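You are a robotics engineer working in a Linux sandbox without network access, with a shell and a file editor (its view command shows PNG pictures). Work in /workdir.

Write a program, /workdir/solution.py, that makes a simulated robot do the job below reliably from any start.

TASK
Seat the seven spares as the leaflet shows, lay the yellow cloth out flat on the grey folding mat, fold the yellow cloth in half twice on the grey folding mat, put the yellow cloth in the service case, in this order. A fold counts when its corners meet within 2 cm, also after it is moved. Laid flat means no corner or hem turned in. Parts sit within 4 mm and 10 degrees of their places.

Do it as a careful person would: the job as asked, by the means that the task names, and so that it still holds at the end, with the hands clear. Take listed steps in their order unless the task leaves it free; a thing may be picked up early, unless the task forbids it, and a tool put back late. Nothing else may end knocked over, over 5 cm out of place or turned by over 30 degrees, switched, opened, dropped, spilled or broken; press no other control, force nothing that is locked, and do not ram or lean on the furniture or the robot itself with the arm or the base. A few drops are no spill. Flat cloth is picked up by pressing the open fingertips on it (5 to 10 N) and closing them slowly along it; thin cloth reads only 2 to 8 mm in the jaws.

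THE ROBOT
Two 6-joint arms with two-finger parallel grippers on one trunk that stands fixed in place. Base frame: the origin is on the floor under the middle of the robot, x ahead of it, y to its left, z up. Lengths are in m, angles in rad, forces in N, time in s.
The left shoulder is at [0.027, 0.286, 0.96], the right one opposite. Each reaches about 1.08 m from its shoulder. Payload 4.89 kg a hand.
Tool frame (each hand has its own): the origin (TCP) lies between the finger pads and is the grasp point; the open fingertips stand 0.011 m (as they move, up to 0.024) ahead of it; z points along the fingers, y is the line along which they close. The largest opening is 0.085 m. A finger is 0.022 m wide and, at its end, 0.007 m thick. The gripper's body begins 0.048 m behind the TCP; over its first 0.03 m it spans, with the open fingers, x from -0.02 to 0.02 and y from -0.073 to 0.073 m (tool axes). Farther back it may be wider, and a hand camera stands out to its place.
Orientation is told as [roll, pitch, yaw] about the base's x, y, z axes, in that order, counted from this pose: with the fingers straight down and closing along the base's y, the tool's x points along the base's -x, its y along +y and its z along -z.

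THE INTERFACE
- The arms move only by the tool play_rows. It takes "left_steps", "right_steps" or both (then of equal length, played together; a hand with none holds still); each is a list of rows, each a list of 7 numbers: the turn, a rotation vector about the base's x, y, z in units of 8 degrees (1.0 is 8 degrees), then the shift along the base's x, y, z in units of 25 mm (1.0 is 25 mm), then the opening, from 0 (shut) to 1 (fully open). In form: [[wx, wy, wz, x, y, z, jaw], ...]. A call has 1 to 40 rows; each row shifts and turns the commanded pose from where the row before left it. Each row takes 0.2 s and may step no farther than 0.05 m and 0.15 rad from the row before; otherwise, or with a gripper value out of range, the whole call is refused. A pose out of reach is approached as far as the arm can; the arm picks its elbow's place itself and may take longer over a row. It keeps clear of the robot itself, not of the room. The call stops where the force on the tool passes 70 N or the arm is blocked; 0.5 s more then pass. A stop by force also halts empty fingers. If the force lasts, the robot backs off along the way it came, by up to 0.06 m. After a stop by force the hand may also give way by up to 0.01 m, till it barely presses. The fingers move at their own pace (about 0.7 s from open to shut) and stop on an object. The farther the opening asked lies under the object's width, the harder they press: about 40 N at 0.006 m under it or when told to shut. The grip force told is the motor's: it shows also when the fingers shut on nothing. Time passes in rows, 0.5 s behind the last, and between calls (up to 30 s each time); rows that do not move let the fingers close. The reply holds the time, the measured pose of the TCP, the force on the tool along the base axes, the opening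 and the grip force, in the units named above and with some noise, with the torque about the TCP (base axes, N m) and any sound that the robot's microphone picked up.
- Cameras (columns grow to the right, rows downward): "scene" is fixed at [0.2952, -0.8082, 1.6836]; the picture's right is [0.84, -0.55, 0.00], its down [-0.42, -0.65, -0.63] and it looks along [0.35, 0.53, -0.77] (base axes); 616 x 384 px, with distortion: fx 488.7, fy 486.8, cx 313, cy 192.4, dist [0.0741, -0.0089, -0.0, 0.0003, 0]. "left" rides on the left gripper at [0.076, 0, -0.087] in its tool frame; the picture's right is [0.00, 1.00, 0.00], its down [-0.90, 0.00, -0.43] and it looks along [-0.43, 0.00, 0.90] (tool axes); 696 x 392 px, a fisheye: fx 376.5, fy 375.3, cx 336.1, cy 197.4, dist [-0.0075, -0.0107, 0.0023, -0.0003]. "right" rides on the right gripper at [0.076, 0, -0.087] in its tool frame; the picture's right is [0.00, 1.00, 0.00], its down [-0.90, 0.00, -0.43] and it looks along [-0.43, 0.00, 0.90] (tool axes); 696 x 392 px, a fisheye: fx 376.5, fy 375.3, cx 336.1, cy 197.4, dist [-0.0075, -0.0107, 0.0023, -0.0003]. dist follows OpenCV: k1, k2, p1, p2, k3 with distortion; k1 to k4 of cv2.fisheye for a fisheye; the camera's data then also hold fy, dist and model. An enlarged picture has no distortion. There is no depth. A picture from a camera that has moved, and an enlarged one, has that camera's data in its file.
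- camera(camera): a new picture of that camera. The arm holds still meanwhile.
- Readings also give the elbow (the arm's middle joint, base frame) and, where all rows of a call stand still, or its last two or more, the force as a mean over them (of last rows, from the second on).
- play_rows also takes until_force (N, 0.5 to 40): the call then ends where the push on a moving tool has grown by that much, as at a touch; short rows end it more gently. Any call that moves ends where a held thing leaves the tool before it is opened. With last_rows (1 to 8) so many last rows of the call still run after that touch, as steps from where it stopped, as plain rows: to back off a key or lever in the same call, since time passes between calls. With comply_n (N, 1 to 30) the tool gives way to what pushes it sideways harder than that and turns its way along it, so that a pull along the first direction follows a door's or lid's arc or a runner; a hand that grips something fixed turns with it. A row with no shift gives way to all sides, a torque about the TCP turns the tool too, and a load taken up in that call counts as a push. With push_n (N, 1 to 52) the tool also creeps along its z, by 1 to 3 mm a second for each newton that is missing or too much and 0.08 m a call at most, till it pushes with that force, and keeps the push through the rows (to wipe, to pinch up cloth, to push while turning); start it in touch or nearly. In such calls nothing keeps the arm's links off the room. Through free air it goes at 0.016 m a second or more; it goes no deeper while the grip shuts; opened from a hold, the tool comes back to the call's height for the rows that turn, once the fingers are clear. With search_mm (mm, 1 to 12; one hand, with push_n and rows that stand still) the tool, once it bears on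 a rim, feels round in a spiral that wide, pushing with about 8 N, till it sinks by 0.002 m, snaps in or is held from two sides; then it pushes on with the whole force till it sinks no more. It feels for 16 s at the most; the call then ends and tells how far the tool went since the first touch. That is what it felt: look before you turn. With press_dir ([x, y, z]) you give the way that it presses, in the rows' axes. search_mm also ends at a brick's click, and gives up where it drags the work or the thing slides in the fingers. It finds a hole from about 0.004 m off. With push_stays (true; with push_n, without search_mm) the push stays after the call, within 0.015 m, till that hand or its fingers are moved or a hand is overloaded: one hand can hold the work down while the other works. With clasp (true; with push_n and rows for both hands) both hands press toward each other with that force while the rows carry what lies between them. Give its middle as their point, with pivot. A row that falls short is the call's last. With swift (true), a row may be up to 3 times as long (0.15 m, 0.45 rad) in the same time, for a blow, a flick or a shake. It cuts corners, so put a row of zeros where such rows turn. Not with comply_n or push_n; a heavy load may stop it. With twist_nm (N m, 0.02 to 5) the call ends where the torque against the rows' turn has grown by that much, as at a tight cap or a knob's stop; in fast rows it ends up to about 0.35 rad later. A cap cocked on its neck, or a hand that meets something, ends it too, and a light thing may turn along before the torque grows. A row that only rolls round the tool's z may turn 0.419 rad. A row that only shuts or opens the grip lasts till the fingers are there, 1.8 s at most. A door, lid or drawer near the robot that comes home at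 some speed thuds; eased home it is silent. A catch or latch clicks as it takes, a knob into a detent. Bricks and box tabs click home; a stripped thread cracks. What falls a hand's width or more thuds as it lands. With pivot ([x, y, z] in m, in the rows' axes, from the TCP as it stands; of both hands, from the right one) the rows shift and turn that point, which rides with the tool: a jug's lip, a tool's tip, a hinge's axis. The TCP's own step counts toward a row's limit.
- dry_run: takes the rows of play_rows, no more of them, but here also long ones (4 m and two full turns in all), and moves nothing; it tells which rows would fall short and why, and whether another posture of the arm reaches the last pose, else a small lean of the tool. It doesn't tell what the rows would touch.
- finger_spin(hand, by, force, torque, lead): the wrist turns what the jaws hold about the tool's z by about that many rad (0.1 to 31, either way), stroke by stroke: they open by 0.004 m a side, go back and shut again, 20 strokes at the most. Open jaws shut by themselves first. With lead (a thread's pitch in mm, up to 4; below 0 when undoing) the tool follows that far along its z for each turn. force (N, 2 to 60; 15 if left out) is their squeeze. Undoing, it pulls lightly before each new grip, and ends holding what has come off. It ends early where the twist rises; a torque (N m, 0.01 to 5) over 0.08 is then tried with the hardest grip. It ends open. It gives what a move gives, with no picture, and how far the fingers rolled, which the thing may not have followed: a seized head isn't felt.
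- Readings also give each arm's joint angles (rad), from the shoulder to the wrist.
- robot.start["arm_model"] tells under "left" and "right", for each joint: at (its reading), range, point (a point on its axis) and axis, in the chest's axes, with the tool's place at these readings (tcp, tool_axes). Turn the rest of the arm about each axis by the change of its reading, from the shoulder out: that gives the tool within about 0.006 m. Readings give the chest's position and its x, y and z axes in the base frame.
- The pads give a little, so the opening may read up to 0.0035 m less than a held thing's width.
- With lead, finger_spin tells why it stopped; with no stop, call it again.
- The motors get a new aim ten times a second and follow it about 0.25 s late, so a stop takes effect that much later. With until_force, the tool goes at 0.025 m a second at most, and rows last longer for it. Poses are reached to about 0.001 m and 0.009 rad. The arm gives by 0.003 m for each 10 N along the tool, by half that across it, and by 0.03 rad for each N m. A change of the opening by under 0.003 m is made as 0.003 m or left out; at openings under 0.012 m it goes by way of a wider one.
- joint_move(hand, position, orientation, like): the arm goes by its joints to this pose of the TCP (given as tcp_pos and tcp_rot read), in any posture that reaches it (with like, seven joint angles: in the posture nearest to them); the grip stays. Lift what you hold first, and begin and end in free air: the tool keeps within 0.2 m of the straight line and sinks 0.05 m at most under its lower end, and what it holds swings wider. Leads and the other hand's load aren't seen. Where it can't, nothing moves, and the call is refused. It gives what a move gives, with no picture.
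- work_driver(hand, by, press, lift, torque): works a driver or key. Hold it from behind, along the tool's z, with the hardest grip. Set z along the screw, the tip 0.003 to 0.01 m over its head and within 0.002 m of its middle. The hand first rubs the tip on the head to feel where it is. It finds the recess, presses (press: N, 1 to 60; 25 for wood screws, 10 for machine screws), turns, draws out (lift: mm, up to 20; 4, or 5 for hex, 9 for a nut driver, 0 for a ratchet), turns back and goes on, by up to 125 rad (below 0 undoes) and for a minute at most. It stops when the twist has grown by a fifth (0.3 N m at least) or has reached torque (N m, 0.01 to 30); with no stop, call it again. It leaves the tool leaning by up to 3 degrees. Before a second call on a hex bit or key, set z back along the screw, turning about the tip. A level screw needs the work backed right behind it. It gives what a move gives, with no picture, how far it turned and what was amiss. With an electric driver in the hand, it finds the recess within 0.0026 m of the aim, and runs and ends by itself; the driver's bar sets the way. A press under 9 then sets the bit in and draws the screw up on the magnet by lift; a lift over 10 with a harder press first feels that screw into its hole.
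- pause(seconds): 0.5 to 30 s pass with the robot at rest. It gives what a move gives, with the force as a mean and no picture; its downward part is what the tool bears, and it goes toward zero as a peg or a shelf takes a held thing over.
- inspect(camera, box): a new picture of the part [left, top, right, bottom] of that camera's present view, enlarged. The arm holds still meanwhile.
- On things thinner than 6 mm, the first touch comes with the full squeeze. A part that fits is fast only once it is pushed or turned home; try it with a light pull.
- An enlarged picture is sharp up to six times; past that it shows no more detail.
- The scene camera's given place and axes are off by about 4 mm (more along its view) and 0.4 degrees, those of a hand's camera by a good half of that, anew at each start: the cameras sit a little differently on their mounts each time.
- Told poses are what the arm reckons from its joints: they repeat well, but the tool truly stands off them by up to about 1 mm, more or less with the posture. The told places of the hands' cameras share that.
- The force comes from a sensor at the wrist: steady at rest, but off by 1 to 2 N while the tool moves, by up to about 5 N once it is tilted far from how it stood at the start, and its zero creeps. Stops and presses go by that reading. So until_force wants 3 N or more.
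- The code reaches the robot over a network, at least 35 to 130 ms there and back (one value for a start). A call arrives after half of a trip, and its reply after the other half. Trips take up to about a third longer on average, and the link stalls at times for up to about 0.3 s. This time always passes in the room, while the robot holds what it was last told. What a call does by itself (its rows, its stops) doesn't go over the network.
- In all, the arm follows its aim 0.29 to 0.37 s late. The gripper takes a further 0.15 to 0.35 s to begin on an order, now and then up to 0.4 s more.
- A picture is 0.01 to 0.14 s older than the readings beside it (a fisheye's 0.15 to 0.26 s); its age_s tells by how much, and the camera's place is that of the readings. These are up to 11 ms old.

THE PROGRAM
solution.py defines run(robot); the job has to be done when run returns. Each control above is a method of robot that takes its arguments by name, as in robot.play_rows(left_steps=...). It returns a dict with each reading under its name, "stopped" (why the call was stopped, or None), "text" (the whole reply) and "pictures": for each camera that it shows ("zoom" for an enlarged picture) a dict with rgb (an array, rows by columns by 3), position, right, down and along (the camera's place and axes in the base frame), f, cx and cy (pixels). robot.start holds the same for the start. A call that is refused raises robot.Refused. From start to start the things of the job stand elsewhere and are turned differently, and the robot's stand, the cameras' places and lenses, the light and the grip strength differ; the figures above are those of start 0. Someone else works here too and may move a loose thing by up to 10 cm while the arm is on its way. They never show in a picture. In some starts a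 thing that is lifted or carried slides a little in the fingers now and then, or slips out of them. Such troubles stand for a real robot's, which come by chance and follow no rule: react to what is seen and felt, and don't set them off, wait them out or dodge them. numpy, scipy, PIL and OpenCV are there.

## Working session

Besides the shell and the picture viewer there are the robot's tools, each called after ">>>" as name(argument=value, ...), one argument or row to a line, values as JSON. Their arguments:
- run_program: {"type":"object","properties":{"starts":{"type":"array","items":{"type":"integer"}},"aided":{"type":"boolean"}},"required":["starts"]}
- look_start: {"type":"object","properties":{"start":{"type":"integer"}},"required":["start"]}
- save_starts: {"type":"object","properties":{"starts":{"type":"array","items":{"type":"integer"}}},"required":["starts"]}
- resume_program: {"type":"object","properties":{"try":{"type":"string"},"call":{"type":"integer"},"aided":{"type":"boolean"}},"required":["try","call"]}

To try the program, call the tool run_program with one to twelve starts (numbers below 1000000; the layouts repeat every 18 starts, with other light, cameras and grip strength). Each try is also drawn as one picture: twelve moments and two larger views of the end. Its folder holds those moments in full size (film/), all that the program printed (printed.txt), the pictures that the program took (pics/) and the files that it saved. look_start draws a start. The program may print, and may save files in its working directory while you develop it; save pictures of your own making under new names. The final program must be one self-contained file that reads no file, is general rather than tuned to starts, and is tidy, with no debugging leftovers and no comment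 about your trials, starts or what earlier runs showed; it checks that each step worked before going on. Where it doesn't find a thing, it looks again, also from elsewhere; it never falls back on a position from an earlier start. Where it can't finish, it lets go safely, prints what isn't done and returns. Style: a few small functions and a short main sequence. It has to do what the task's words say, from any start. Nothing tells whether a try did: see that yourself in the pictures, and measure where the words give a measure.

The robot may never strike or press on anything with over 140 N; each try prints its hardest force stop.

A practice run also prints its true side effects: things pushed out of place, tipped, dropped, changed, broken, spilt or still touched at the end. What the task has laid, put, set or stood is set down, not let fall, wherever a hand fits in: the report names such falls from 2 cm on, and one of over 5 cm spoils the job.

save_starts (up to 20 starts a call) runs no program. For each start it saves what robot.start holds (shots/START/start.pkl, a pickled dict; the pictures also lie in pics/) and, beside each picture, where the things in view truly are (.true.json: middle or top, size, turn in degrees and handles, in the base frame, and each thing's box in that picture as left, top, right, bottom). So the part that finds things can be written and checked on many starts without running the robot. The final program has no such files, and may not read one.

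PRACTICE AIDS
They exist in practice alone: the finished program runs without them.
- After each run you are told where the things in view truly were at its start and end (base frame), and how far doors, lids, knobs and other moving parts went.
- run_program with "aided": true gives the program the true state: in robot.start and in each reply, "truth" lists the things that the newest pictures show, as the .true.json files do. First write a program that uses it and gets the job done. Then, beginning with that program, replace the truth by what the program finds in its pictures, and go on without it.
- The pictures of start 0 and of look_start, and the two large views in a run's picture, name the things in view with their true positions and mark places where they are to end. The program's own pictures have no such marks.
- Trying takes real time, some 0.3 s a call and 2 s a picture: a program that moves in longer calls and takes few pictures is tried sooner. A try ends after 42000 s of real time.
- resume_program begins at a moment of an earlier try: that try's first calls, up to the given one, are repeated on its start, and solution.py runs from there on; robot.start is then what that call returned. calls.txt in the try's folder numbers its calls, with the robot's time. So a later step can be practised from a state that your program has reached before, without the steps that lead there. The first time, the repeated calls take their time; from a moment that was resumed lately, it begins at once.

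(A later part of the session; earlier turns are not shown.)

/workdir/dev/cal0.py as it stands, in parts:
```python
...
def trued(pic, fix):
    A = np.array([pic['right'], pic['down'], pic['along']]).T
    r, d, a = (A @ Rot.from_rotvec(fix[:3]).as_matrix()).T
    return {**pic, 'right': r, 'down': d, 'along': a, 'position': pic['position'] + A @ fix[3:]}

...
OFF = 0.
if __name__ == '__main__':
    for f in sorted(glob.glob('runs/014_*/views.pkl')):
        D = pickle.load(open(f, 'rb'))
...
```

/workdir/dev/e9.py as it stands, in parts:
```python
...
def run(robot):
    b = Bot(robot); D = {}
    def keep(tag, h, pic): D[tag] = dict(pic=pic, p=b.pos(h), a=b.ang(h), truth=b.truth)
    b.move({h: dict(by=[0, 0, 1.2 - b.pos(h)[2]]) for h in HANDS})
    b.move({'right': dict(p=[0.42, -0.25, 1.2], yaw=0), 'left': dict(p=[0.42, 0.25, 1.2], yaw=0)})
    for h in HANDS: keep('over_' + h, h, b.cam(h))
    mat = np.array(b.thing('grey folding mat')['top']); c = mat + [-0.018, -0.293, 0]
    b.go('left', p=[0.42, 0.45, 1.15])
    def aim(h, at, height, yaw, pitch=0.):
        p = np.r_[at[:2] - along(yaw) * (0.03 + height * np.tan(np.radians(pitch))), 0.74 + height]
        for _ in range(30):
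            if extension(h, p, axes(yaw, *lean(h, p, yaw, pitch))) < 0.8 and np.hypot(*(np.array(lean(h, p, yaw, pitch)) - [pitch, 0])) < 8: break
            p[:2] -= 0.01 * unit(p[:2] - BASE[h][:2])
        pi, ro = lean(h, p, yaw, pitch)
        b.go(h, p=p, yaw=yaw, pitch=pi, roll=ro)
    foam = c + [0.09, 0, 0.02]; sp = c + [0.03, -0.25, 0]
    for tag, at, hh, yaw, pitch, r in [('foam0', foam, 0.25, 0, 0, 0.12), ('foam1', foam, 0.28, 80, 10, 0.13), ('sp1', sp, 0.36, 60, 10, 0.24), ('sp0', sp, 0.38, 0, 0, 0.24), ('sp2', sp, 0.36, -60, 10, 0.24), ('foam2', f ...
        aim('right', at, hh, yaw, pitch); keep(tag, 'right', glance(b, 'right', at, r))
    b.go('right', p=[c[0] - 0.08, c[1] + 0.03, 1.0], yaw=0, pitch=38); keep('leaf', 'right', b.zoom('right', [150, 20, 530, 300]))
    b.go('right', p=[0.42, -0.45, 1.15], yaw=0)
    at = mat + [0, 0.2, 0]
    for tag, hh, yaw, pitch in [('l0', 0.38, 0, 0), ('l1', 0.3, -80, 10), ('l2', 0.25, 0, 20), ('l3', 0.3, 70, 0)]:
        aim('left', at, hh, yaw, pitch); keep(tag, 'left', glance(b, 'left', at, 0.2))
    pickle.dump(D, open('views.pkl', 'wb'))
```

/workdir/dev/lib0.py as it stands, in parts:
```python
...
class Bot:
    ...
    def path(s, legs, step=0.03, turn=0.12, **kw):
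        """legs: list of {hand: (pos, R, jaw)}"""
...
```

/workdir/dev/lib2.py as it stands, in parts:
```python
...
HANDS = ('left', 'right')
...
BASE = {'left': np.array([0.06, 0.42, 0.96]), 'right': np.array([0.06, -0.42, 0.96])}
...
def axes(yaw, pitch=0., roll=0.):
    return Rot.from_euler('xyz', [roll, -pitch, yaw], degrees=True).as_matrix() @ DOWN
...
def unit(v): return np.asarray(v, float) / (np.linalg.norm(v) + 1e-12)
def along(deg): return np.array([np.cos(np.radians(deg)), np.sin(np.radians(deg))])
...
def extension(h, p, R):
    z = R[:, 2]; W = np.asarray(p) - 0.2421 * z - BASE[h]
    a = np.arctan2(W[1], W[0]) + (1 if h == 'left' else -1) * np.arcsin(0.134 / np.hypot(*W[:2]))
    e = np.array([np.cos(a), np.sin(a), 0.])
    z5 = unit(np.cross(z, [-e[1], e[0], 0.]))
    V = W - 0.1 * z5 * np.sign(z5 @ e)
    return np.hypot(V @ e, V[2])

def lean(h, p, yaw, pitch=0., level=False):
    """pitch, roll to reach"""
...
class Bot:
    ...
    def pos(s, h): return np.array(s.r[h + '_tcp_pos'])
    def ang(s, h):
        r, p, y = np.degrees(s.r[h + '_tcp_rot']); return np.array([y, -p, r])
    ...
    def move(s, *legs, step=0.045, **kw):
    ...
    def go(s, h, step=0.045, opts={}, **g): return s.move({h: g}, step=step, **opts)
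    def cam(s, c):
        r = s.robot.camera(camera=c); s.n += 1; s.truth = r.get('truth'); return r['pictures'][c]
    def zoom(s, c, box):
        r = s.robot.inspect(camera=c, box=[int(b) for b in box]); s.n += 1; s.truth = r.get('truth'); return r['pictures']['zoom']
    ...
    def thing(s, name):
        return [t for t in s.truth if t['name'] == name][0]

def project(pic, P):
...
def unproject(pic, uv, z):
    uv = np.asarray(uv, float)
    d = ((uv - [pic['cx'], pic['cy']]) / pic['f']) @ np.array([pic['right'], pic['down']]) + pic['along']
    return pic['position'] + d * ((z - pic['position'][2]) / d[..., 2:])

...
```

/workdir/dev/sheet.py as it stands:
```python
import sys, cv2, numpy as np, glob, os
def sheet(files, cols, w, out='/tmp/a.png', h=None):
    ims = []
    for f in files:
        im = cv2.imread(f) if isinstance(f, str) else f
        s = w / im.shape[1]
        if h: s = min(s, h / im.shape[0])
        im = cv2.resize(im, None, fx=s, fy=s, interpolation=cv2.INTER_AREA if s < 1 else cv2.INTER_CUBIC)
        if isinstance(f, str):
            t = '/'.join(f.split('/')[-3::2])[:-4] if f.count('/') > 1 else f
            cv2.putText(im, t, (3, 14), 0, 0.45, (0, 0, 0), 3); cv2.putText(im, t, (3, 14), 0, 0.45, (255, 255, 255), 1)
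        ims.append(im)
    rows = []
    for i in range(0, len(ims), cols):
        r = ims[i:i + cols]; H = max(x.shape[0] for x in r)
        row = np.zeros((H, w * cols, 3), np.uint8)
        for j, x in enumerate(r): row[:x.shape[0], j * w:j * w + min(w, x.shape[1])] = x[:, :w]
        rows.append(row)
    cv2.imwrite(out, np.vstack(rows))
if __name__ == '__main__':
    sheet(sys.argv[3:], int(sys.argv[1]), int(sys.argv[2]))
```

View /tmp/a.png

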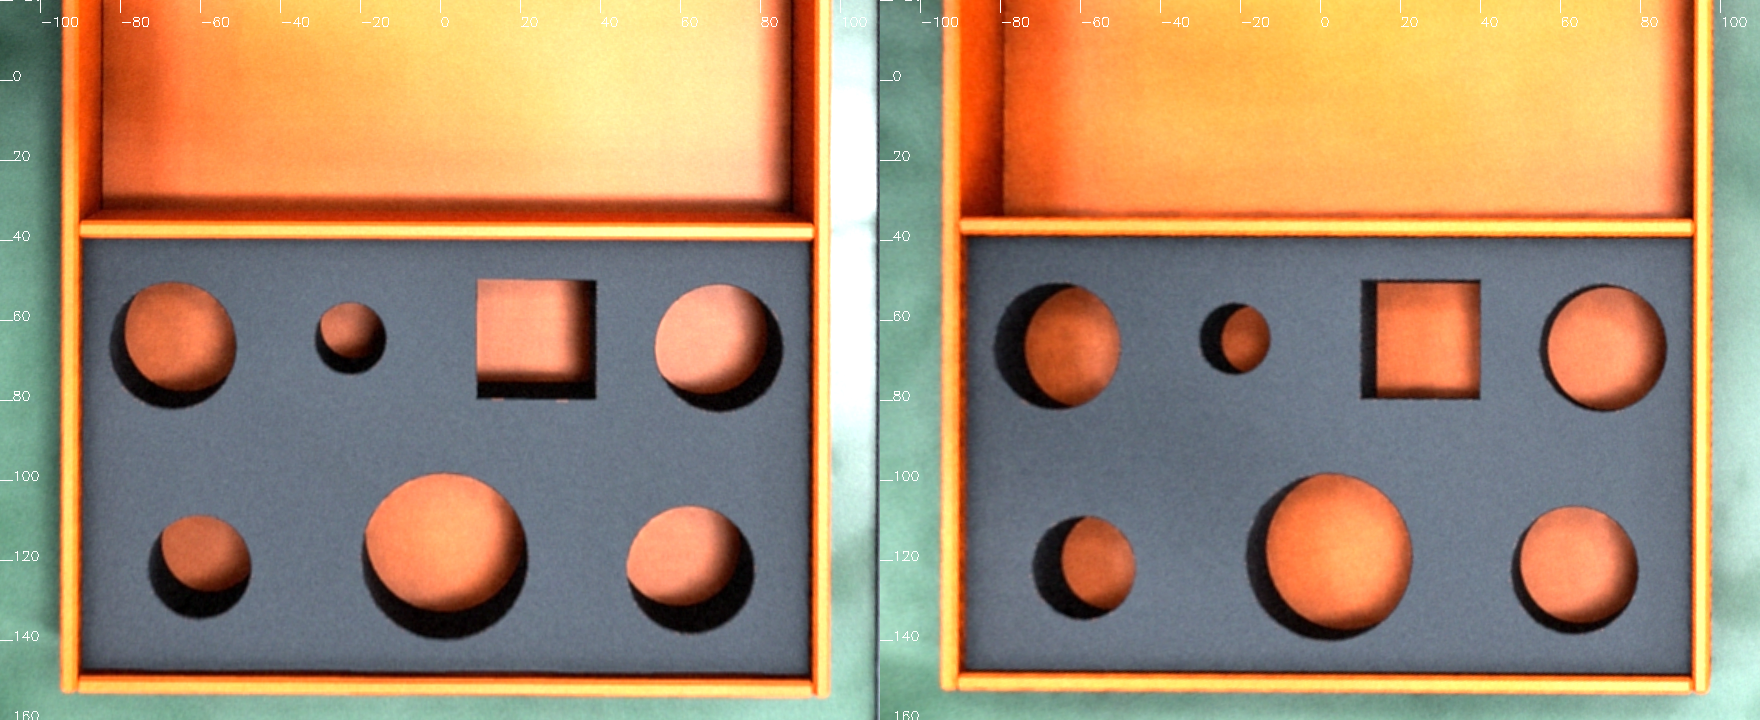

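```bash
cd /workdir; cat > dev/cal1.py <<'E'
import sys, glob; sys.path.insert(0, 'dev')
from lib2 import *
from cal0 import trued
from scipy.optimize import least_squares
from scipy.ndimage import gaussian_filter1d

def turned(P, deg):
    c, s = along(deg); P = np.asarray(P, float)
    return P @ np.array([[c, s], [-s, c]])
def ring(x, y, r, n=24):
    N = along(np.arange(n) * 360 / n).T; return np.c_[[x, y] + r * N, N]
def frame(x, y, half, n=6, part=0.8):
    side = np.c_[np.full(n, half), np.linspace(-part, part, n) * half]
    return np.vstack([np.c_[[x, y] + turned(side, a), np.tile(along(a), (n, 1))] for a in (0, 90, 180, 270)])
def sample(im, uv):
    uv = uv.astype(np.float32)
    return cv2.remap(im, uv[..., 0], uv[..., 1], cv2.INTER_LINEAR, borderValue=np.nan)
def foam(rgb):
    f = rgb.astype(np.float32); s = f[..., 2] - 0.55 * f[..., 0]
    return np.clip(s / np.median(s[200:500, 200:500][s[200:500, 200:500] > 8]), 0.4, 1.3)
def green(rgb):
    f = cv2.GaussianBlur(rgb.astype(np.float32), (0, 0), 0.7)
    return np.clip((f[..., 1] - (f[..., 0] + f[..., 2]) / 2) / (f[..., 1] + 20), -0.05, 0.2) * 5
def edges(pic, sig, P, N, z, reach):
    t = np.linspace(-reach, reach, 41)
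    Q = P[:, None] + N[:, None] * t[:, None]
    s = sample(sig, project(pic, np.dstack([Q, np.full(Q.shape[:2], z)])))
    g = gaussian_filter1d(np.nan_to_num(s), max(1, 0.0004 / (t[1] - t[0])), axis=1, order=1, mode='nearest')
    w = np.maximum(g - 0.5 * g.max(1, keepdims=True), 0) ** 2 * (np.abs(t - t[g.argmax(1)][:, None]) < max(0.0015, reach / 5)) + 1e-12
    off = (w * t).sum(1) / w.sum(1)
    ok = ~np.isnan(s).any(1) & (s[:, -8:].mean(1) - s[:, :8].mean(1) > 0.2)
    return project(pic, np.c_[P + N * off[:, None], np.full(len(P), z)]), ok

def fit(pics, sigs, model, z, pose, extra=np.zeros(0), reaches=(0.009, 0.004, 0.0025), sig=0.0003):
    x = np.r_[pose, np.zeros(6), extra]
    def place(x):
        M = model(x[9:]); return x[:2] + turned(M[:, :2], np.degrees(x[2])), turned(M[:, 2:], np.degrees(x[2])), z(x[9:])
    for reach in reaches:
        P, N, zz = place(x)
        seen = [edges(trued(p, x[3:9]), s, P, N, zz, reach) for p, s in zip(pics, sigs)]
        def res(x):
            P, N, zz = place(x)
            return np.concatenate([(((unproject(trued(p, x[3:9]), uv, zz)[:, :2] - P) * N).sum(1) / sig)[ok] for p, (uv, ok) in zip(pics, seen)] + [x[3:6] / 0.004 * 3, x[6:9] / 0.0025 * 3])
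        r = least_squares(res, x, loss='soft_l1', f_scale=1, x_scale=0.002); x = r.x
    return x, np.median(np.abs(r.fun)) * sig, sum(ok.sum() for _, ok in seen)

G0 = np.array([66.5, -68, 15.8, 65, -23.5, 8.8, 65, 23, 15, 66.5, 68, 15.8, 122, -61, 13, 119, 0, 20.8, 122.5, 61.5, 16]) / 1000
def pockets(g): return np.vstack([(frame if i == 2 else ring)(*q) for i, q in enumerate(np.reshape(g[:21], (7, 3)))])
if __name__ == '__main__':
    out = []
    for f in sorted(glob.glob('runs/014_*/views.pkl')):
        D = pickle.load(open(f, 'rb')); mat = np.array([t for k in D for t in D[k]['truth'] if t['name'] == 'grey folding mat'][0]['top']); c = mat[:2] + [-0.018, -0.293]
        pics = [D[k]['pic'] for k in ('foam0', 'foam1', 'foam2', 'case')]; sigs = [foam(p['rgb']) for p in pics]
        x, e, n = fit(pics, sigs, lambda g: pockets(G0), lambda g: 0.76, [*c, 0])
        x2, e2, n2 = fit(pics, sigs, pockets, lambda g: g[21], x[:3], np.r_[G0, 0.76])
        G = x2[9:30].reshape(7, 3).copy(); G[:, :2] = x2[:2] + turned(G[:, :2], np.degrees(x2[2])) - c; out.append(np.r_[G.ravel(), x2[30]] * 1000)
        print(f[9:16], ((x[:2] - c) * 1000).round(1), np.degrees(x[2]).round(2), np.degrees(x[3:6]).round(2), (x[6:9] * 1000).round(1), '%.2f %d | %.2f z=%.4f' % (e * 1000, n, e2 * 1000, x2[30]))
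    print(np.mean(out, 0).round(2)); print(np.std(out, 0).round(2))
E
python3 dev/cal1.py
```

```text
start0/ [-1.9 -2.7] 0.12 [-1.19 -0.14 -0.05] [ 2.9 -7.1  0.4] 0.50 672 | 0.30 z=0.7483
start1/ [0.5 1.9] -0.23 [-0.57 -0.11  0.02] [ 1.1 -3.9  4.4] 0.35 672 | 0.14 z=0.7565
start10 [-0.1 -0.8] 0.16 [-0.54  0.04 -0.08] [-1.7 -6.2  0.3] 0.39 672 | 0.22 z=0.7527
start13 [-1.6 -1.2] -0.07 [-1.27  0.17  0.02] [-2.9 -5.4  0. ] 0.37 672 | 0.14 z=0.7519
start15 [ 0.4 -0.8] 0.18 [-0.81 -0.12 -0.02] [ 0.8 -3.8 -0.5] 0.36 672 | 0.18 z=0.7537
start17 [ 1.2 -1. ] 0.17 [-0.62  0.39  0.03] [-0.6 -0.7  3.3] 0.39 672 | 0.12 z=0.7591
start2/ [-0. -0.] 0.21 [-0.33  0.16  0.05] [-0.2 -4.3  1.9] 0.42 672 | 0.18 z=0.7479
start3/ [-0.7  0.7] -0.69 [-0.66 -0.47  0.88] [ 1.  -3.   5.7] 0.35 672 | 0.13 z=0.7526
start4/ [ 0.9 -3.8] 1.76 [ 0.11 -0.56 -1.75] [1.3 2.7 2.7] 0.53 672 | 0.33 z=0.7737
start7/ [0.4 0.5] 0.06 [-1.13  0.25 -0.  ] [-0.1 -8.9  5.9] 0.52 668 | 0.31 z=0.7387
start8/ [0.3 0.6] -0.18 [-0.22 -0.09  0.11] [1.  0.6 4.5] 0.31 672 | 0.13 z=0.7572
start9/ [-0.1 -0.8] 0.27 [-0.83 -0.22 -0.15] [ 2.2 -4.8  8.7] 0.48 672 | 0.31 z=0.7518
[ 67.08 -68.62  16.37  64.83 -23.86   9.31  64.43  22.84  15.4   66.02  68.64  16.38 122.81 -61.26  13.36 119.24   0.42  21.42 121.76  62.13  16.4  753.68]
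[1.17 1.62 0.24 1.02 1.27 0.14 0.94 1.23 0.21 1.   1.58 0.24 0.98 1.73 0.19 1.07 1.18 0.29 1.37 1.28 0.23 7.88]
```

```bash
cd /workdir; cat > dev/e9.py <<'E'
def glance(b, h, at, r):
    b.r = b.robot.pause(seconds=0.5)
    R = axes(*b.ang(h)); c = b.pos(h) + R @ [0.076, 0, -0.087]
    lens = {**b.lens[h], 'position': c, 'right': R @ [0, 1, 0], 'down': R @ [-0.9, 0, -0.43], 'along': R @ [-0.43, 0, 0.9]}
    uv = project(lens, [np.asarray(at) + [*(r * along(a)), 0] for a in range(0, 360, 30)])
    lo, hi = np.clip(uv.min(0), 0, [696, 392]), np.clip(uv.max(0), 0, [696, 392])
    return b.zoom(h, [*lo, *hi])

def run(robot):
    b = Bot(robot); D = {}
    def keep(tag, h, pic): D[tag] = dict(pic=pic, p=b.pos(h), a=b.ang(h), truth=b.truth)
    b.move({h: dict(by=[0, 0, 1.2 - b.pos(h)[2]]) for h in HANDS})
    b.move({'right': dict(p=[0.42, -0.25, 1.2], yaw=0), 'left': dict(p=[0.42, 0.25, 1.2], yaw=0)})
    for h in HANDS: keep('over_' + h, h, b.cam(h))
    mat = np.array(b.thing('grey folding mat')['top']); c = mat + [-0.018, -0.293, 0]
    b.go('left', p=[0.42, 0.45, 1.15])
    def aim(h, at, height, yaw, pitch=0., back=0.03):
        p = np.r_[at[:2] - along(yaw) * (back + height * np.tan(np.radians(pitch))), 0.74 + height]
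        for _ in range(30):
            if extension(h, p, axes(yaw, *lean(h, p, yaw, pitch))) < 0.8 and np.hypot(*(np.array(lean(h, p, yaw, pitch)) - [pitch, 0])) < 8: break
            p[:2] -= 0.01 * unit(p[:2] - BASE[h][:2])
        pi, ro = lean(h, p, yaw, pitch)
        b.go(h, p=p, yaw=yaw, pitch=pi, roll=ro)
    foam = c + [0.09, 0, 0.02]; sp = c + [0.03, -0.25, 0]
    for tag, at, hh, yaw, pitch, r in [('foam0', foam, 0.2, 0, 0, 0.11), ('foam1', foam, 0.2, 90, 5, 0.11), ('sp1', sp, 0.36, 60, 10, 0.24), ('sp0', sp, 0.38, 0, 0, 0.24), ('sp2', sp, 0.36, -60, 10, 0.24), ('foam2', foam, 0.2, -90, 5, 0.11), ('case', foam, 0.3, 0, 20, 0.11)]:
        aim('right', at, hh, yaw, pitch); keep(tag, 'right', glance(b, 'right', at, r))
    parts = [t for t in D['sp0']['truth'] if 'size' in t and 'centre' in t and t['size'][0] < 0.05]
    for i, t in enumerate(parts):
        at = np.array(t['centre'])
        aim('right', at, 0.15, 0, 0, -0.02); keep('part%d' % i, 'right', glance(b, 'right', at, 0.05)); D['part%d' % i]['part'] = t
    if mat[0] < 0.65:
        for i, t in enumerate(parts):
            at = np.array(t['centre'])
            aim('right', at, 0.13, 0, 38, 0.06); keep('side%d' % i, 'right', glance(b, 'right', at, 0.06)); D['side%d' % i]['part'] = t
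    b.move({'right': dict(by=[0, 0, 0.15])}, {'right': dict(p=[0.42, -0.45, 1.15], yaw=0)})
    for tag, hh, yaw, pitch in [('l0', 0.40, 0, 0), ('l1', 0.38, -85, 0), ('l2', 0.3, 0, 20), ('l3', 0.38, 60, 0)]:
        aim('left', mat, hh, yaw, pitch, 0.04); keep(tag, 'left', glance(b, 'left', mat, 0.25))
    pickle.dump(D, open('views.pkl', 'wb'))
E
cat dev/lib2.py dev/e9.py > solution.py
```

```text
(no output)
```

>>> run_program(
  starts=[1,2,4,6,11,14,17],
  aided=true,
)

```text
start 1: the program ran to its end; ended at 82 s after 62 calls; force stops 0; side effects: none; picture: runs/015_start1/film.png
truly, at the start (base frame, m): oil bottle middle [0.94, -0.318, 0.782], turned -106.0 degrees; grease pot middle [0.653, -0.298, 0.762], turned 153.0 degrees; filter cartridge middle [0.619, -0.382, 0.764], turned -80.0 degrees; spare relay middle [0.674, -0.489, 0.762], turned -115.0 degrees; shock absorber middle [0.721, -0.434, 0.77], turned 25.0 degrees; suction cup middle [0.855, -0.425, 0.761], turned -136.0 degrees; suction cup middle [0.769, -0.311, 0.761], turned -42.0 degrees; yellow cloth middle [0.759, 0.424, 0.756], its own corners [[0.757, 0.506, 0.741], [0.727, 0.438, 0.742], [0.779, 0.29, 0.743], [0.815, 0.422, 0.741]], 22% lying open; grey folding mat top [0.788, 0.143, 0.742], turned -90.0 degrees; case top [0.711, -0.15, 0.744], turned -90.0 degrees; service case middle [0.77, -0.15, 0.752], turned -90.0 degrees
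truly, at the end (base frame, m): oil bottle middle [0.94, -0.318, 0.782], turned -106.0 degrees; grease pot middle [0.653, -0.298, 0.762], turned 153.0 degrees; filter cartridge middle [0.619, -0.382, 0.764], turned -80.0 degrees; spare relay middle [0.674, -0.489, 0.762], turned -115.0 degrees; shock absorber middle [0.721, -0.434, 0.77], turned 25.0 degrees; suction cup middle [0.855, -0.425, 0.761], turned -136.0 degrees; suction cup middle [0.769, -0.311, 0.761], turned -42.0 degrees; yellow cloth middle [0.759, 0.424, 0.756], its own corners [[0.757, 0.506, 0.741], [0.727, 0.438, 0.742], [0.779, 0.29, 0.743], [0.815, 0.422, 0.741]], 22% lying open; grey folding mat top [0.788, 0.143, 0.742], turned -90.0 degrees; case top [0.711, -0.15, 0.744], turned -90.0 degrees

start 2: the program ran to its end; ended at 88 s after 83 calls; force stops 0; side effects: none; picture: runs/015_start2/film.png
truly, at the start (base frame, m): oil bottle middle [0.721, -0.407, 0.782], turned 119.0 degrees; grease pot middle [0.813, -0.306, 0.762], turned 61.0 degrees; filter cartridge middle [0.666, -0.454, 0.764], turned -89.0 degrees; spare relay middle [0.462, -0.425, 0.762], turned 104.0 degrees; shock absorber middle [0.487, -0.337, 0.77], turned 34.0 degrees; suction cup middle [0.615, -0.368, 0.761], turned 58.0 degrees; suction cup middle [0.552, -0.362, 0.761], turned -19.0 degrees; yellow cloth middle [0.602, 0.429, 0.756], its own corners [[0.614, 0.514, 0.741], [0.58, 0.437, 0.741], [0.576, 0.295, 0.743], [0.517, 0.454, 0.744]], 29% lying open; grey folding mat top [0.638, 0.143, 0.742], turned -90.0 degrees; case top [0.561, -0.15, 0.744], turned -90.0 degrees; service case middle [0.62, -0.15, 0.752], turned -90.0 degrees
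truly, at the end (base frame, m): oil bottle middle [0.721, -0.407, 0.782], turned 119.0 degrees; grease pot middle [0.813, -0.306, 0.762], turned 61.0 degrees; filter cartridge middle [0.666, -0.454, 0.764], turned -89.0 degrees; spare relay middle [0.462, -0.425, 0.762], turned 104.0 degrees; shock absorber middle [0.487, -0.337, 0.77], turned 34.0 degrees; suction cup middle [0.615, -0.368, 0.761], turned 58.0 degrees; suction cup middle [0.552, -0.362, 0.761], turned -19.0 degrees; yellow cloth middle [0.602, 0.429, 0.756], its own corners [[0.614, 0.514, 0.741], [0.58, 0.437, 0.741], [0.576, 0.295, 0.743], [0.517, 0.454, 0.744]], 29% lying open; grey folding mat top [0.638, 0.143, 0.742], turned -90.0 degrees; case top [0.561, -0.15, 0.744], turned -90.0 degrees
solution.py:23: RuntimeWarning: invalid value encountered in arcsin
  a = np.arctan2(W[1], W[0]) + (1 if h == 'left' else -1) * np.arcsin(0.134 / np.hypot(*W[:2]))

start 4: the program ran to its end; ended at 73 s after 62 calls; force stops 0; side effects: none; picture: runs/015_start4/film.png
truly, at the start (base frame, m): oil bottle middle [0.587, -0.482, 0.782], turned -54.0 degrees; grease pot middle [0.892, -0.469, 0.762], turned 78.0 degrees; filter cartridge middle [0.785, -0.481, 0.764], turned -173.0 degrees; spare relay middle [0.793, -0.647, 0.762], turned -53.0 degrees; shock absorber middle [0.735, -0.557, 0.77], turned -1.0 degrees; suction cup middle [0.668, -0.472, 0.761], turned 156.0 degrees; suction cup middle [0.657, -0.666, 0.761], turned 96.0 degrees; yellow cloth middle [0.782, 0.294, 0.756], its own corners [[0.777, 0.376, 0.741], [0.751, 0.291, 0.742], [0.762, 0.162, 0.743], [0.717, 0.314, 0.746]], 24% lying open; grey folding mat top [0.738, -0.007, 0.742], turned -90.0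 degrees; case top [0.661, -0.3, 0.744], turned -90.0 degrees; service case middle [0.72, -0.3, 0.752], turned -90.0 degrees
truly, at the end (base frame, m): oil bottle middle [0.587, -0.482, 0.782], turned -54.0 degrees; grease pot middle [0.892, -0.469, 0.762], turned 78.0 degrees; filter cartridge middle [0.785, -0.481, 0.764], turned -173.0 degrees; spare relay middle [0.793, -0.647, 0.762], turned -53.0 degrees; shock absorber middle [0.735, -0.557, 0.77], turned -1.0 degrees; suction cup middle [0.668, -0.472, 0.761], turned 156.0 degrees; suction cup middle [0.657, -0.666, 0.761], turned 96.0 degrees; yellow cloth middle [0.782, 0.294, 0.756], its own corners [[0.777, 0.376, 0.741], [0.751, 0.291, 0.742], [0.762, 0.162, 0.743], [0.717, 0.314, 0.746]], 24% lying open; grey folding mat top [0.738, -0.007, 0.742], turned -90.0 degrees; case top [0.661, -0.3, 0.744], turned -90.0 degrees

start 6: the program ran to its end; ended at 79 s after 62 calls; force stops 0; side effects: none; picture: runs/015_start6/film.png
truly, at the start (base frame, m): oil bottle middle [0.673, -0.433, 0.782], turned -173.0 degrees; grease pot middle [0.718, -0.503, 0.762], turned -128.0 degrees; filter cartridge middle [0.587, -0.608, 0.764], turned 53.0 degrees; spare relay middle [0.827, -0.57, 0.762], turned -104.0 degrees; shock absorber middle [0.548, -0.555, 0.77], turned 123.0 degrees; suction cup middle [0.577, -0.484, 0.761], turned 6.0 degrees; suction cup middle [0.79, -0.458, 0.761], turned -117.0 degrees; yellow cloth middle [0.728, 0.305, 0.753], its own corners [[0.756, 0.38, 0.741], [0.698, 0.302, 0.741], [0.668, 0.191, 0.741], [0.647, 0.298, 0.766]], 24% lying open; grey folding mat top [0.738, -0.007, 0.742], turned -90.0 degrees; case top [0.661, -0.3, 0.744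], turned -90.0 degrees
truly, at the end (base frame, m): oil bottle middle [0.673, -0.433, 0.782], turned -173.0 degrees; grease pot middle [0.718, -0.503, 0.762], turned -128.0 degrees; filter cartridge middle [0.587, -0.608, 0.764], turned 53.0 degrees; spare relay middle [0.827, -0.57, 0.762], turned -104.0 degrees; shock absorber middle [0.548, -0.555, 0.77], turned 123.0 degrees; suction cup middle [0.577, -0.484, 0.761], turned 6.0 degrees; suction cup middle [0.79, -0.458, 0.761], turned -117.0 degrees; yellow cloth middle [0.728, 0.305, 0.753], its own corners [[0.756, 0.38, 0.741], [0.698, 0.302, 0.741], [0.668, 0.191, 0.741], [0.647, 0.298, 0.766]], 24% lying open; grey folding mat top [0.738, -0.007, 0.742], turned -90.0 degrees; case top [0.661, -0.3, 0.744], turned -90.0 degrees

start 11: the program ran to its end; ended at 79 s after 62 calls; force stops 0; side effects: none; picture: runs/015_start11/film.png
truly, at the start (base frame, m): oil bottle middle [0.803, -0.431, 0.782], turned 118.0 degrees; grease pot middle [0.537, -0.457, 0.762], turned 60.0 degrees; filter cartridge middle [0.811, -0.483, 0.764], turned -111.0 degrees; spare relay middle [0.727, -0.472, 0.762], turned 104.0 degrees; shock absorber middle [0.649, -0.605, 0.77], turned 89.0 degrees; suction cup middle [0.751, -0.567, 0.761], turned -89.0 degrees; suction cup middle [0.665, -0.525, 0.761], turned -108.0 degrees; yellow cloth middle [0.686, 0.376, 0.754], its own corners [[0.705, 0.445, 0.741], [0.659, 0.373, 0.741], [0.619, 0.259, 0.741], [0.605, 0.367, 0.758]], 25% lying open; grey folding mat top [0.688, 0.043, 0.742], turned -90.0 degrees; case top [0.611, -0.25, 0.744], turned -90.0 degrees; service case middle [0.67, -0.25, 0.752], turned -90.0 degrees
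truly, at the end (base frame, m): oil bottle middle [0.803, -0.431, 0.782], turned 118.0 degrees; grease pot middle [0.537, -0.457, 0.762], turned 60.0 degrees; filter cartridge middle [0.811, -0.483, 0.764], turned -111.0 degrees; spare relay middle [0.727, -0.472, 0.762], turned 104.0 degrees; shock absorber middle [0.649, -0.605, 0.77], turned 89.0 degrees; suction cup middle [0.751, -0.567, 0.761], turned -89.0 degrees; suction cup middle [0.665, -0.525, 0.761], turned -108.0 degrees; yellow cloth middle [0.686, 0.376, 0.754], its own corners [[0.705, 0.445, 0.741], [0.659, 0.373, 0.741], [0.619, 0.259, 0.741], [0.605, 0.367, 0.758]], 25% lying open; grey folding mat top [0.688, 0.043, 0.742], turned -90.0 degrees; case top [0.611, -0.25, 0.744], turned -90.0 degrees

start 14: the program ran to its end; ended at 78 s after 62 calls; force stops 0; side effects: none; picture: runs/015_start14/film.png
truly, at the start (base frame, m): oil bottle middle [0.74, -0.381, 0.782], turned -55.0 degrees; grease pot middle [0.772, -0.297, 0.762], turned 154.0 degrees; filter cartridge middle [0.901, -0.245, 0.764], turned 14.0 degrees; spare relay middle [0.696, -0.284, 0.762], turned 16.0 degrees; shock absorber middle [0.582, -0.279, 0.77], turned -59.0 degrees; suction cup middle [0.528, -0.294, 0.761], turned 20.0 degrees; suction cup middle [0.531, -0.45, 0.761], turned 20.0 degrees; yellow cloth middle [0.675, 0.438, 0.757], its own corners [[0.701, 0.497, 0.741], [0.661, 0.436, 0.742], [0.589, 0.335, 0.743], [0.711, 0.442, 0.769]], 20% lying open; grey folding mat top [0.688, 0.193, 0.742], turned -90.0 degrees; case top [0.611, -0.1, 0.744], turned -90.0 degrees; service case middle [0.67, -0.1, 0.752], turned -90.0 degrees
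truly, at the end (base frame, m): oil bottle middle [0.74, -0.381, 0.782], turned -55.0 degrees; grease pot middle [0.772, -0.297, 0.762], turned 154.0 degrees; filter cartridge middle [0.901, -0.245, 0.764], turned 14.0 degrees; spare relay middle [0.696, -0.284, 0.762], turned 16.0 degrees; shock absorber middle [0.582, -0.279, 0.77], turned -59.0 degrees; suction cup middle [0.528, -0.294, 0.761], turned 20.0 degrees; suction cup middle [0.531, -0.45, 0.761], turned 20.0 degrees; yellow cloth middle [0.675, 0.438, 0.757], its own corners [[0.701, 0.497, 0.741], [0.661, 0.436, 0.742], [0.589, 0.335, 0.743], [0.711, 0.442, 0.769]], 20% lying open; grey folding mat top [0.688, 0.193, 0.742], turned -90.0 degrees; case top [0.611, -0.1, 0.744], turned -90.0 degrees

start 17: the program ran to its end; ended at 94 s after 83 calls; force stops 0; side effects: none; picture: runs/015_start17/film.png
truly, at the start (base frame, m): oil bottle middle [0.477, -0.294, 0.782], turned -4.0 degrees; grease pot middle [0.381, -0.353, 0.762], turned -58.0 degrees; filter cartridge middle [0.485, -0.496, 0.764], turned 82.0 degrees; spare relay middle [0.562, -0.474, 0.762], turned 3.0 degrees; shock absorber middle [0.65, -0.379, 0.77], turned -166.0 degrees; suction cup middle [0.568, -0.39, 0.761], turned 111.0 degrees; suction cup middle [0.623, -0.282, 0.761], turned -71.0 degrees; yellow cloth middle [0.442, 0.478, 0.756], its own corners [[0.406, 0.552, 0.741], [0.406, 0.464, 0.743], [0.455, 0.348, 0.741], [0.505, 0.466, 0.747]], 23% lying open; grey folding mat top [0.488, 0.143, 0.742], turned -90.0 degrees; case top [0.411, -0.15, 0.744], turned -90.0 degrees; service case middle [0.47, -0.15, 0.752], turned -90.0 degrees; leaflet middle [0.81, -0.159, 0.873], turned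 -91.0 degrees
truly, at the end (base frame, m): oil bottle middle [0.477, -0.294, 0.782], turned -4.0 degrees; grease pot middle [0.381, -0.353, 0.762], turned -58.0 degrees; filter cartridge middle [0.485, -0.496, 0.764], turned 82.0 degrees; spare relay middle [0.562, -0.474, 0.762], turned 3.0 degrees; shock absorber middle [0.65, -0.379, 0.77], turned -166.0 degrees; suction cup middle [0.568, -0.39, 0.761], turned 111.0 degrees; suction cup middle [0.623, -0.282, 0.761], turned -71.0 degrees; yellow cloth middle [0.442, 0.478, 0.756], its own corners [[0.406, 0.552, 0.741], [0.406, 0.464, 0.743], [0.455, 0.348, 0.741], [0.505, 0.466, 0.747]], 23% lying open; grey folding mat top [0.488, 0.143, 0.742], turned -90.0 degrees; case top [0.411, -0.15, 0.744], turned -90.0 degrees
solution.py:23: RuntimeWarning: invalid value encountered in arcsin
  a = np.arctan2(W[1], W[0]) + (1 if h == 'left' else -1) * np.arcsin(0.134 / np.hypot(*W[:2]))
```

```bash
cd /workdir; cat runs/015_*/log.txt 2>/dev/null| cut -c1-260; sed -i 's/014_\*/015_*/' dev/cal1.py; python3 dev/cal1.py; python3 - <<'E'
import pickle,cv2,sys,glob
sys.path.insert(0,'dev')
from sheet import sheet
D=pickle.load(open('runs/015_start2/views.pkl','rb'))
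sheet([v['pic']['rgb'][130:-130,130:-130,::-1].copy() for k,v in D.items() if k[:4] in('part','side')],7,280)
print([(v['part']['name'],v['part']['size']) for k,v in D.items() if k[:4]=='part'])
E
```

```text
  SHORT right [ 0.3154 -0.294   0.87    0.     38.      0.      0.085 ] [ 0.3951 -0.2917  0.8753] [-0.2292 28.9917  0.2865] ["right hand out of reach, approached as far as the arm can: row 7 (row 7: the arm would meet the robot's body; short by 0.038 m and 0.0
  SHORT right [ 0.0904 -0.4072  0.87    0.     43.5314  2.3245  0.085 ] [ 0.3956 -0.2908  0.8751] [-0.2292 28.8771  0.2865] ["right hand out of reach, approached as far as the arm can: row 1 (row 1: the arm would meet the robot's body; short by 0.041 m and 0.0
  SHORT right [ 0.3234 -0.496   0.87    0.     38.     -0.      0.085 ] [ 0.3956 -0.2908  0.8751] [-0.2292 28.8771  0.2865] ["right hand out of reach, approached as far as the arm can: row 1 (row 1: the arm would meet the robot's body; short by 0.043 m and 0.0
  SHORT right [ 0.4004 -0.474   0.87    0.     38.     -0.      0.085 ] [ 0.3956 -0.2908  0.8751] [-0.2292 28.8771  0.2865] ["right hand out of reach, approached as far as the arm can: row 1 (row 1: the arm would meet the robot's body; short by 0.037 m and 0.0
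  SHORT right [ 0.4884 -0.379   0.87    0.     38.      0.      0.085 ] [ 0.4012 -0.2965  0.8751] [ 0.     29.2208 -0.1146] ["right hand out of reach, approached as far as the arm can: row 1 (row 1: the arm would meet the robot's body; short by 0.035 m and 0.0
  SHORT right [ 0.4064 -0.39    0.87    0.     38.      0.      0.085 ] [ 0.4012 -0.2965  0.8751] [ 0.     29.2781 -0.1146] ["right hand out of reach, approached as far as the arm can: row 1 (row 1: the arm would meet the robot's body; short by 0.031 m and 0.0
  SHORT right [ 0.0905 -0.4206  0.87    0.     42.9989 -0.104   0.085 ] [ 0.4751 -0.4522  0.8698] [ 0.1146 38.6174  0.0573] ["right hand out of reach, approached as far as the arm can: row 1 (row 1: the arm would meet the robot's body; short by 0.012 m and 0.0
  SHORT right [ 0.3254 -0.337   0.87    0.     38.      0.      0.085 ] [ 0.4751 -0.452   0.8695] [ 0.     38.5028  0.1146] ["right hand out of reach, approached as far as the arm can: row 1 (row 1: the arm would meet the robot's body; short by 0.038 m and 0.0
  SHORT right [ 0.4534 -0.368   0.87    0.     38.      0.      0.085 ] [ 0.4744 -0.4491  0.8696] [ 0.     38.5028  0.1146] ["right hand out of reach, approached as far as the arm can: row 1 (row 1: the arm would meet the robot's body; short by 0.041 m and 0.0
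  SHORT right [ 0.3904 -0.362   0.87    0.     38.      0.      0.085 ] [ 0.4744 -0.4491  0.8695] [ 0.     38.5028  0.1146] ["right hand out of reach, approached as far as the arm can: row 1 (row 1: the arm would meet the robot's body; short by 0.04 m and 0.0 
start1/ [0.4 1.2] -0.27 [-0.04 -0.47 -0.02] [ 3.  -0.3  3.3] 0.31 672 | 0.12 z=0.7590
start11 [-0.9  0.1] -0.16 [0.21 0.03 0.02] [2.5 3.1 6.4] 0.34 672 | 0.08 z=0.7593
start14 [-0.1 -0.7] 0.16 [ 0.34 -0.04  0.01] [1.1 0.9 4.4] 0.31 672 | 0.10 z=0.7613
start17 [ 0.5 -1. ] 0.03 [-0.14  0.19  0.1 ] [0.4 2.  2. ] 0.34 672 | 0.10 z=0.7573
start2/ [ 0.2 -0.3] 0.16 [ 0.4  -0.17  0.  ] [2.  0.9 0.6] 0.35 672 | 0.11 z=0.7584
start4/ [ 0.5 -1.4] 0.08 [ 0.37 -0.4   0.01] [-1.   4.1  0.9] 0.35 672 | 0.11 z=0.7601
start6/ [-0.4 -0.8] -0.05 [-0.02 -0.09 -0.01] [ 0.1 -1.1  3.2] 0.30 672 | 0.12 z=0.7590
[ 66.46 -69.18  16.42  64.52 -24.22   9.36  64.56  22.7   15.44  66.62  68.72  16.41 122.42 -62.26  13.41 119.45  -0.3   21.45 122.53  61.64  16.42 759.18]
[0.59 0.78 0.09 0.54 0.7  0.05 0.51 0.65 0.07 0.5  0.61 0.06 0.58 0.7  0.07 0.5  0.61 0.1  0.47 0.55 0.07 1.16]
[('oil bottle', [0.03, 0.03, 0.085]), ('grease pot', [0.04, 0.04, 0.045]), ('filter cartridge', [0.024, 0.024, 0.049]), ('spare relay', [0.028, 0.028, 0.044]), ('shock absorber', [0.02, 0.02, 0.061]), ('suction cup', [0.03, 0.03, 0.043]), ('suction cup', [0.03, 0.03, 0.043])]
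```

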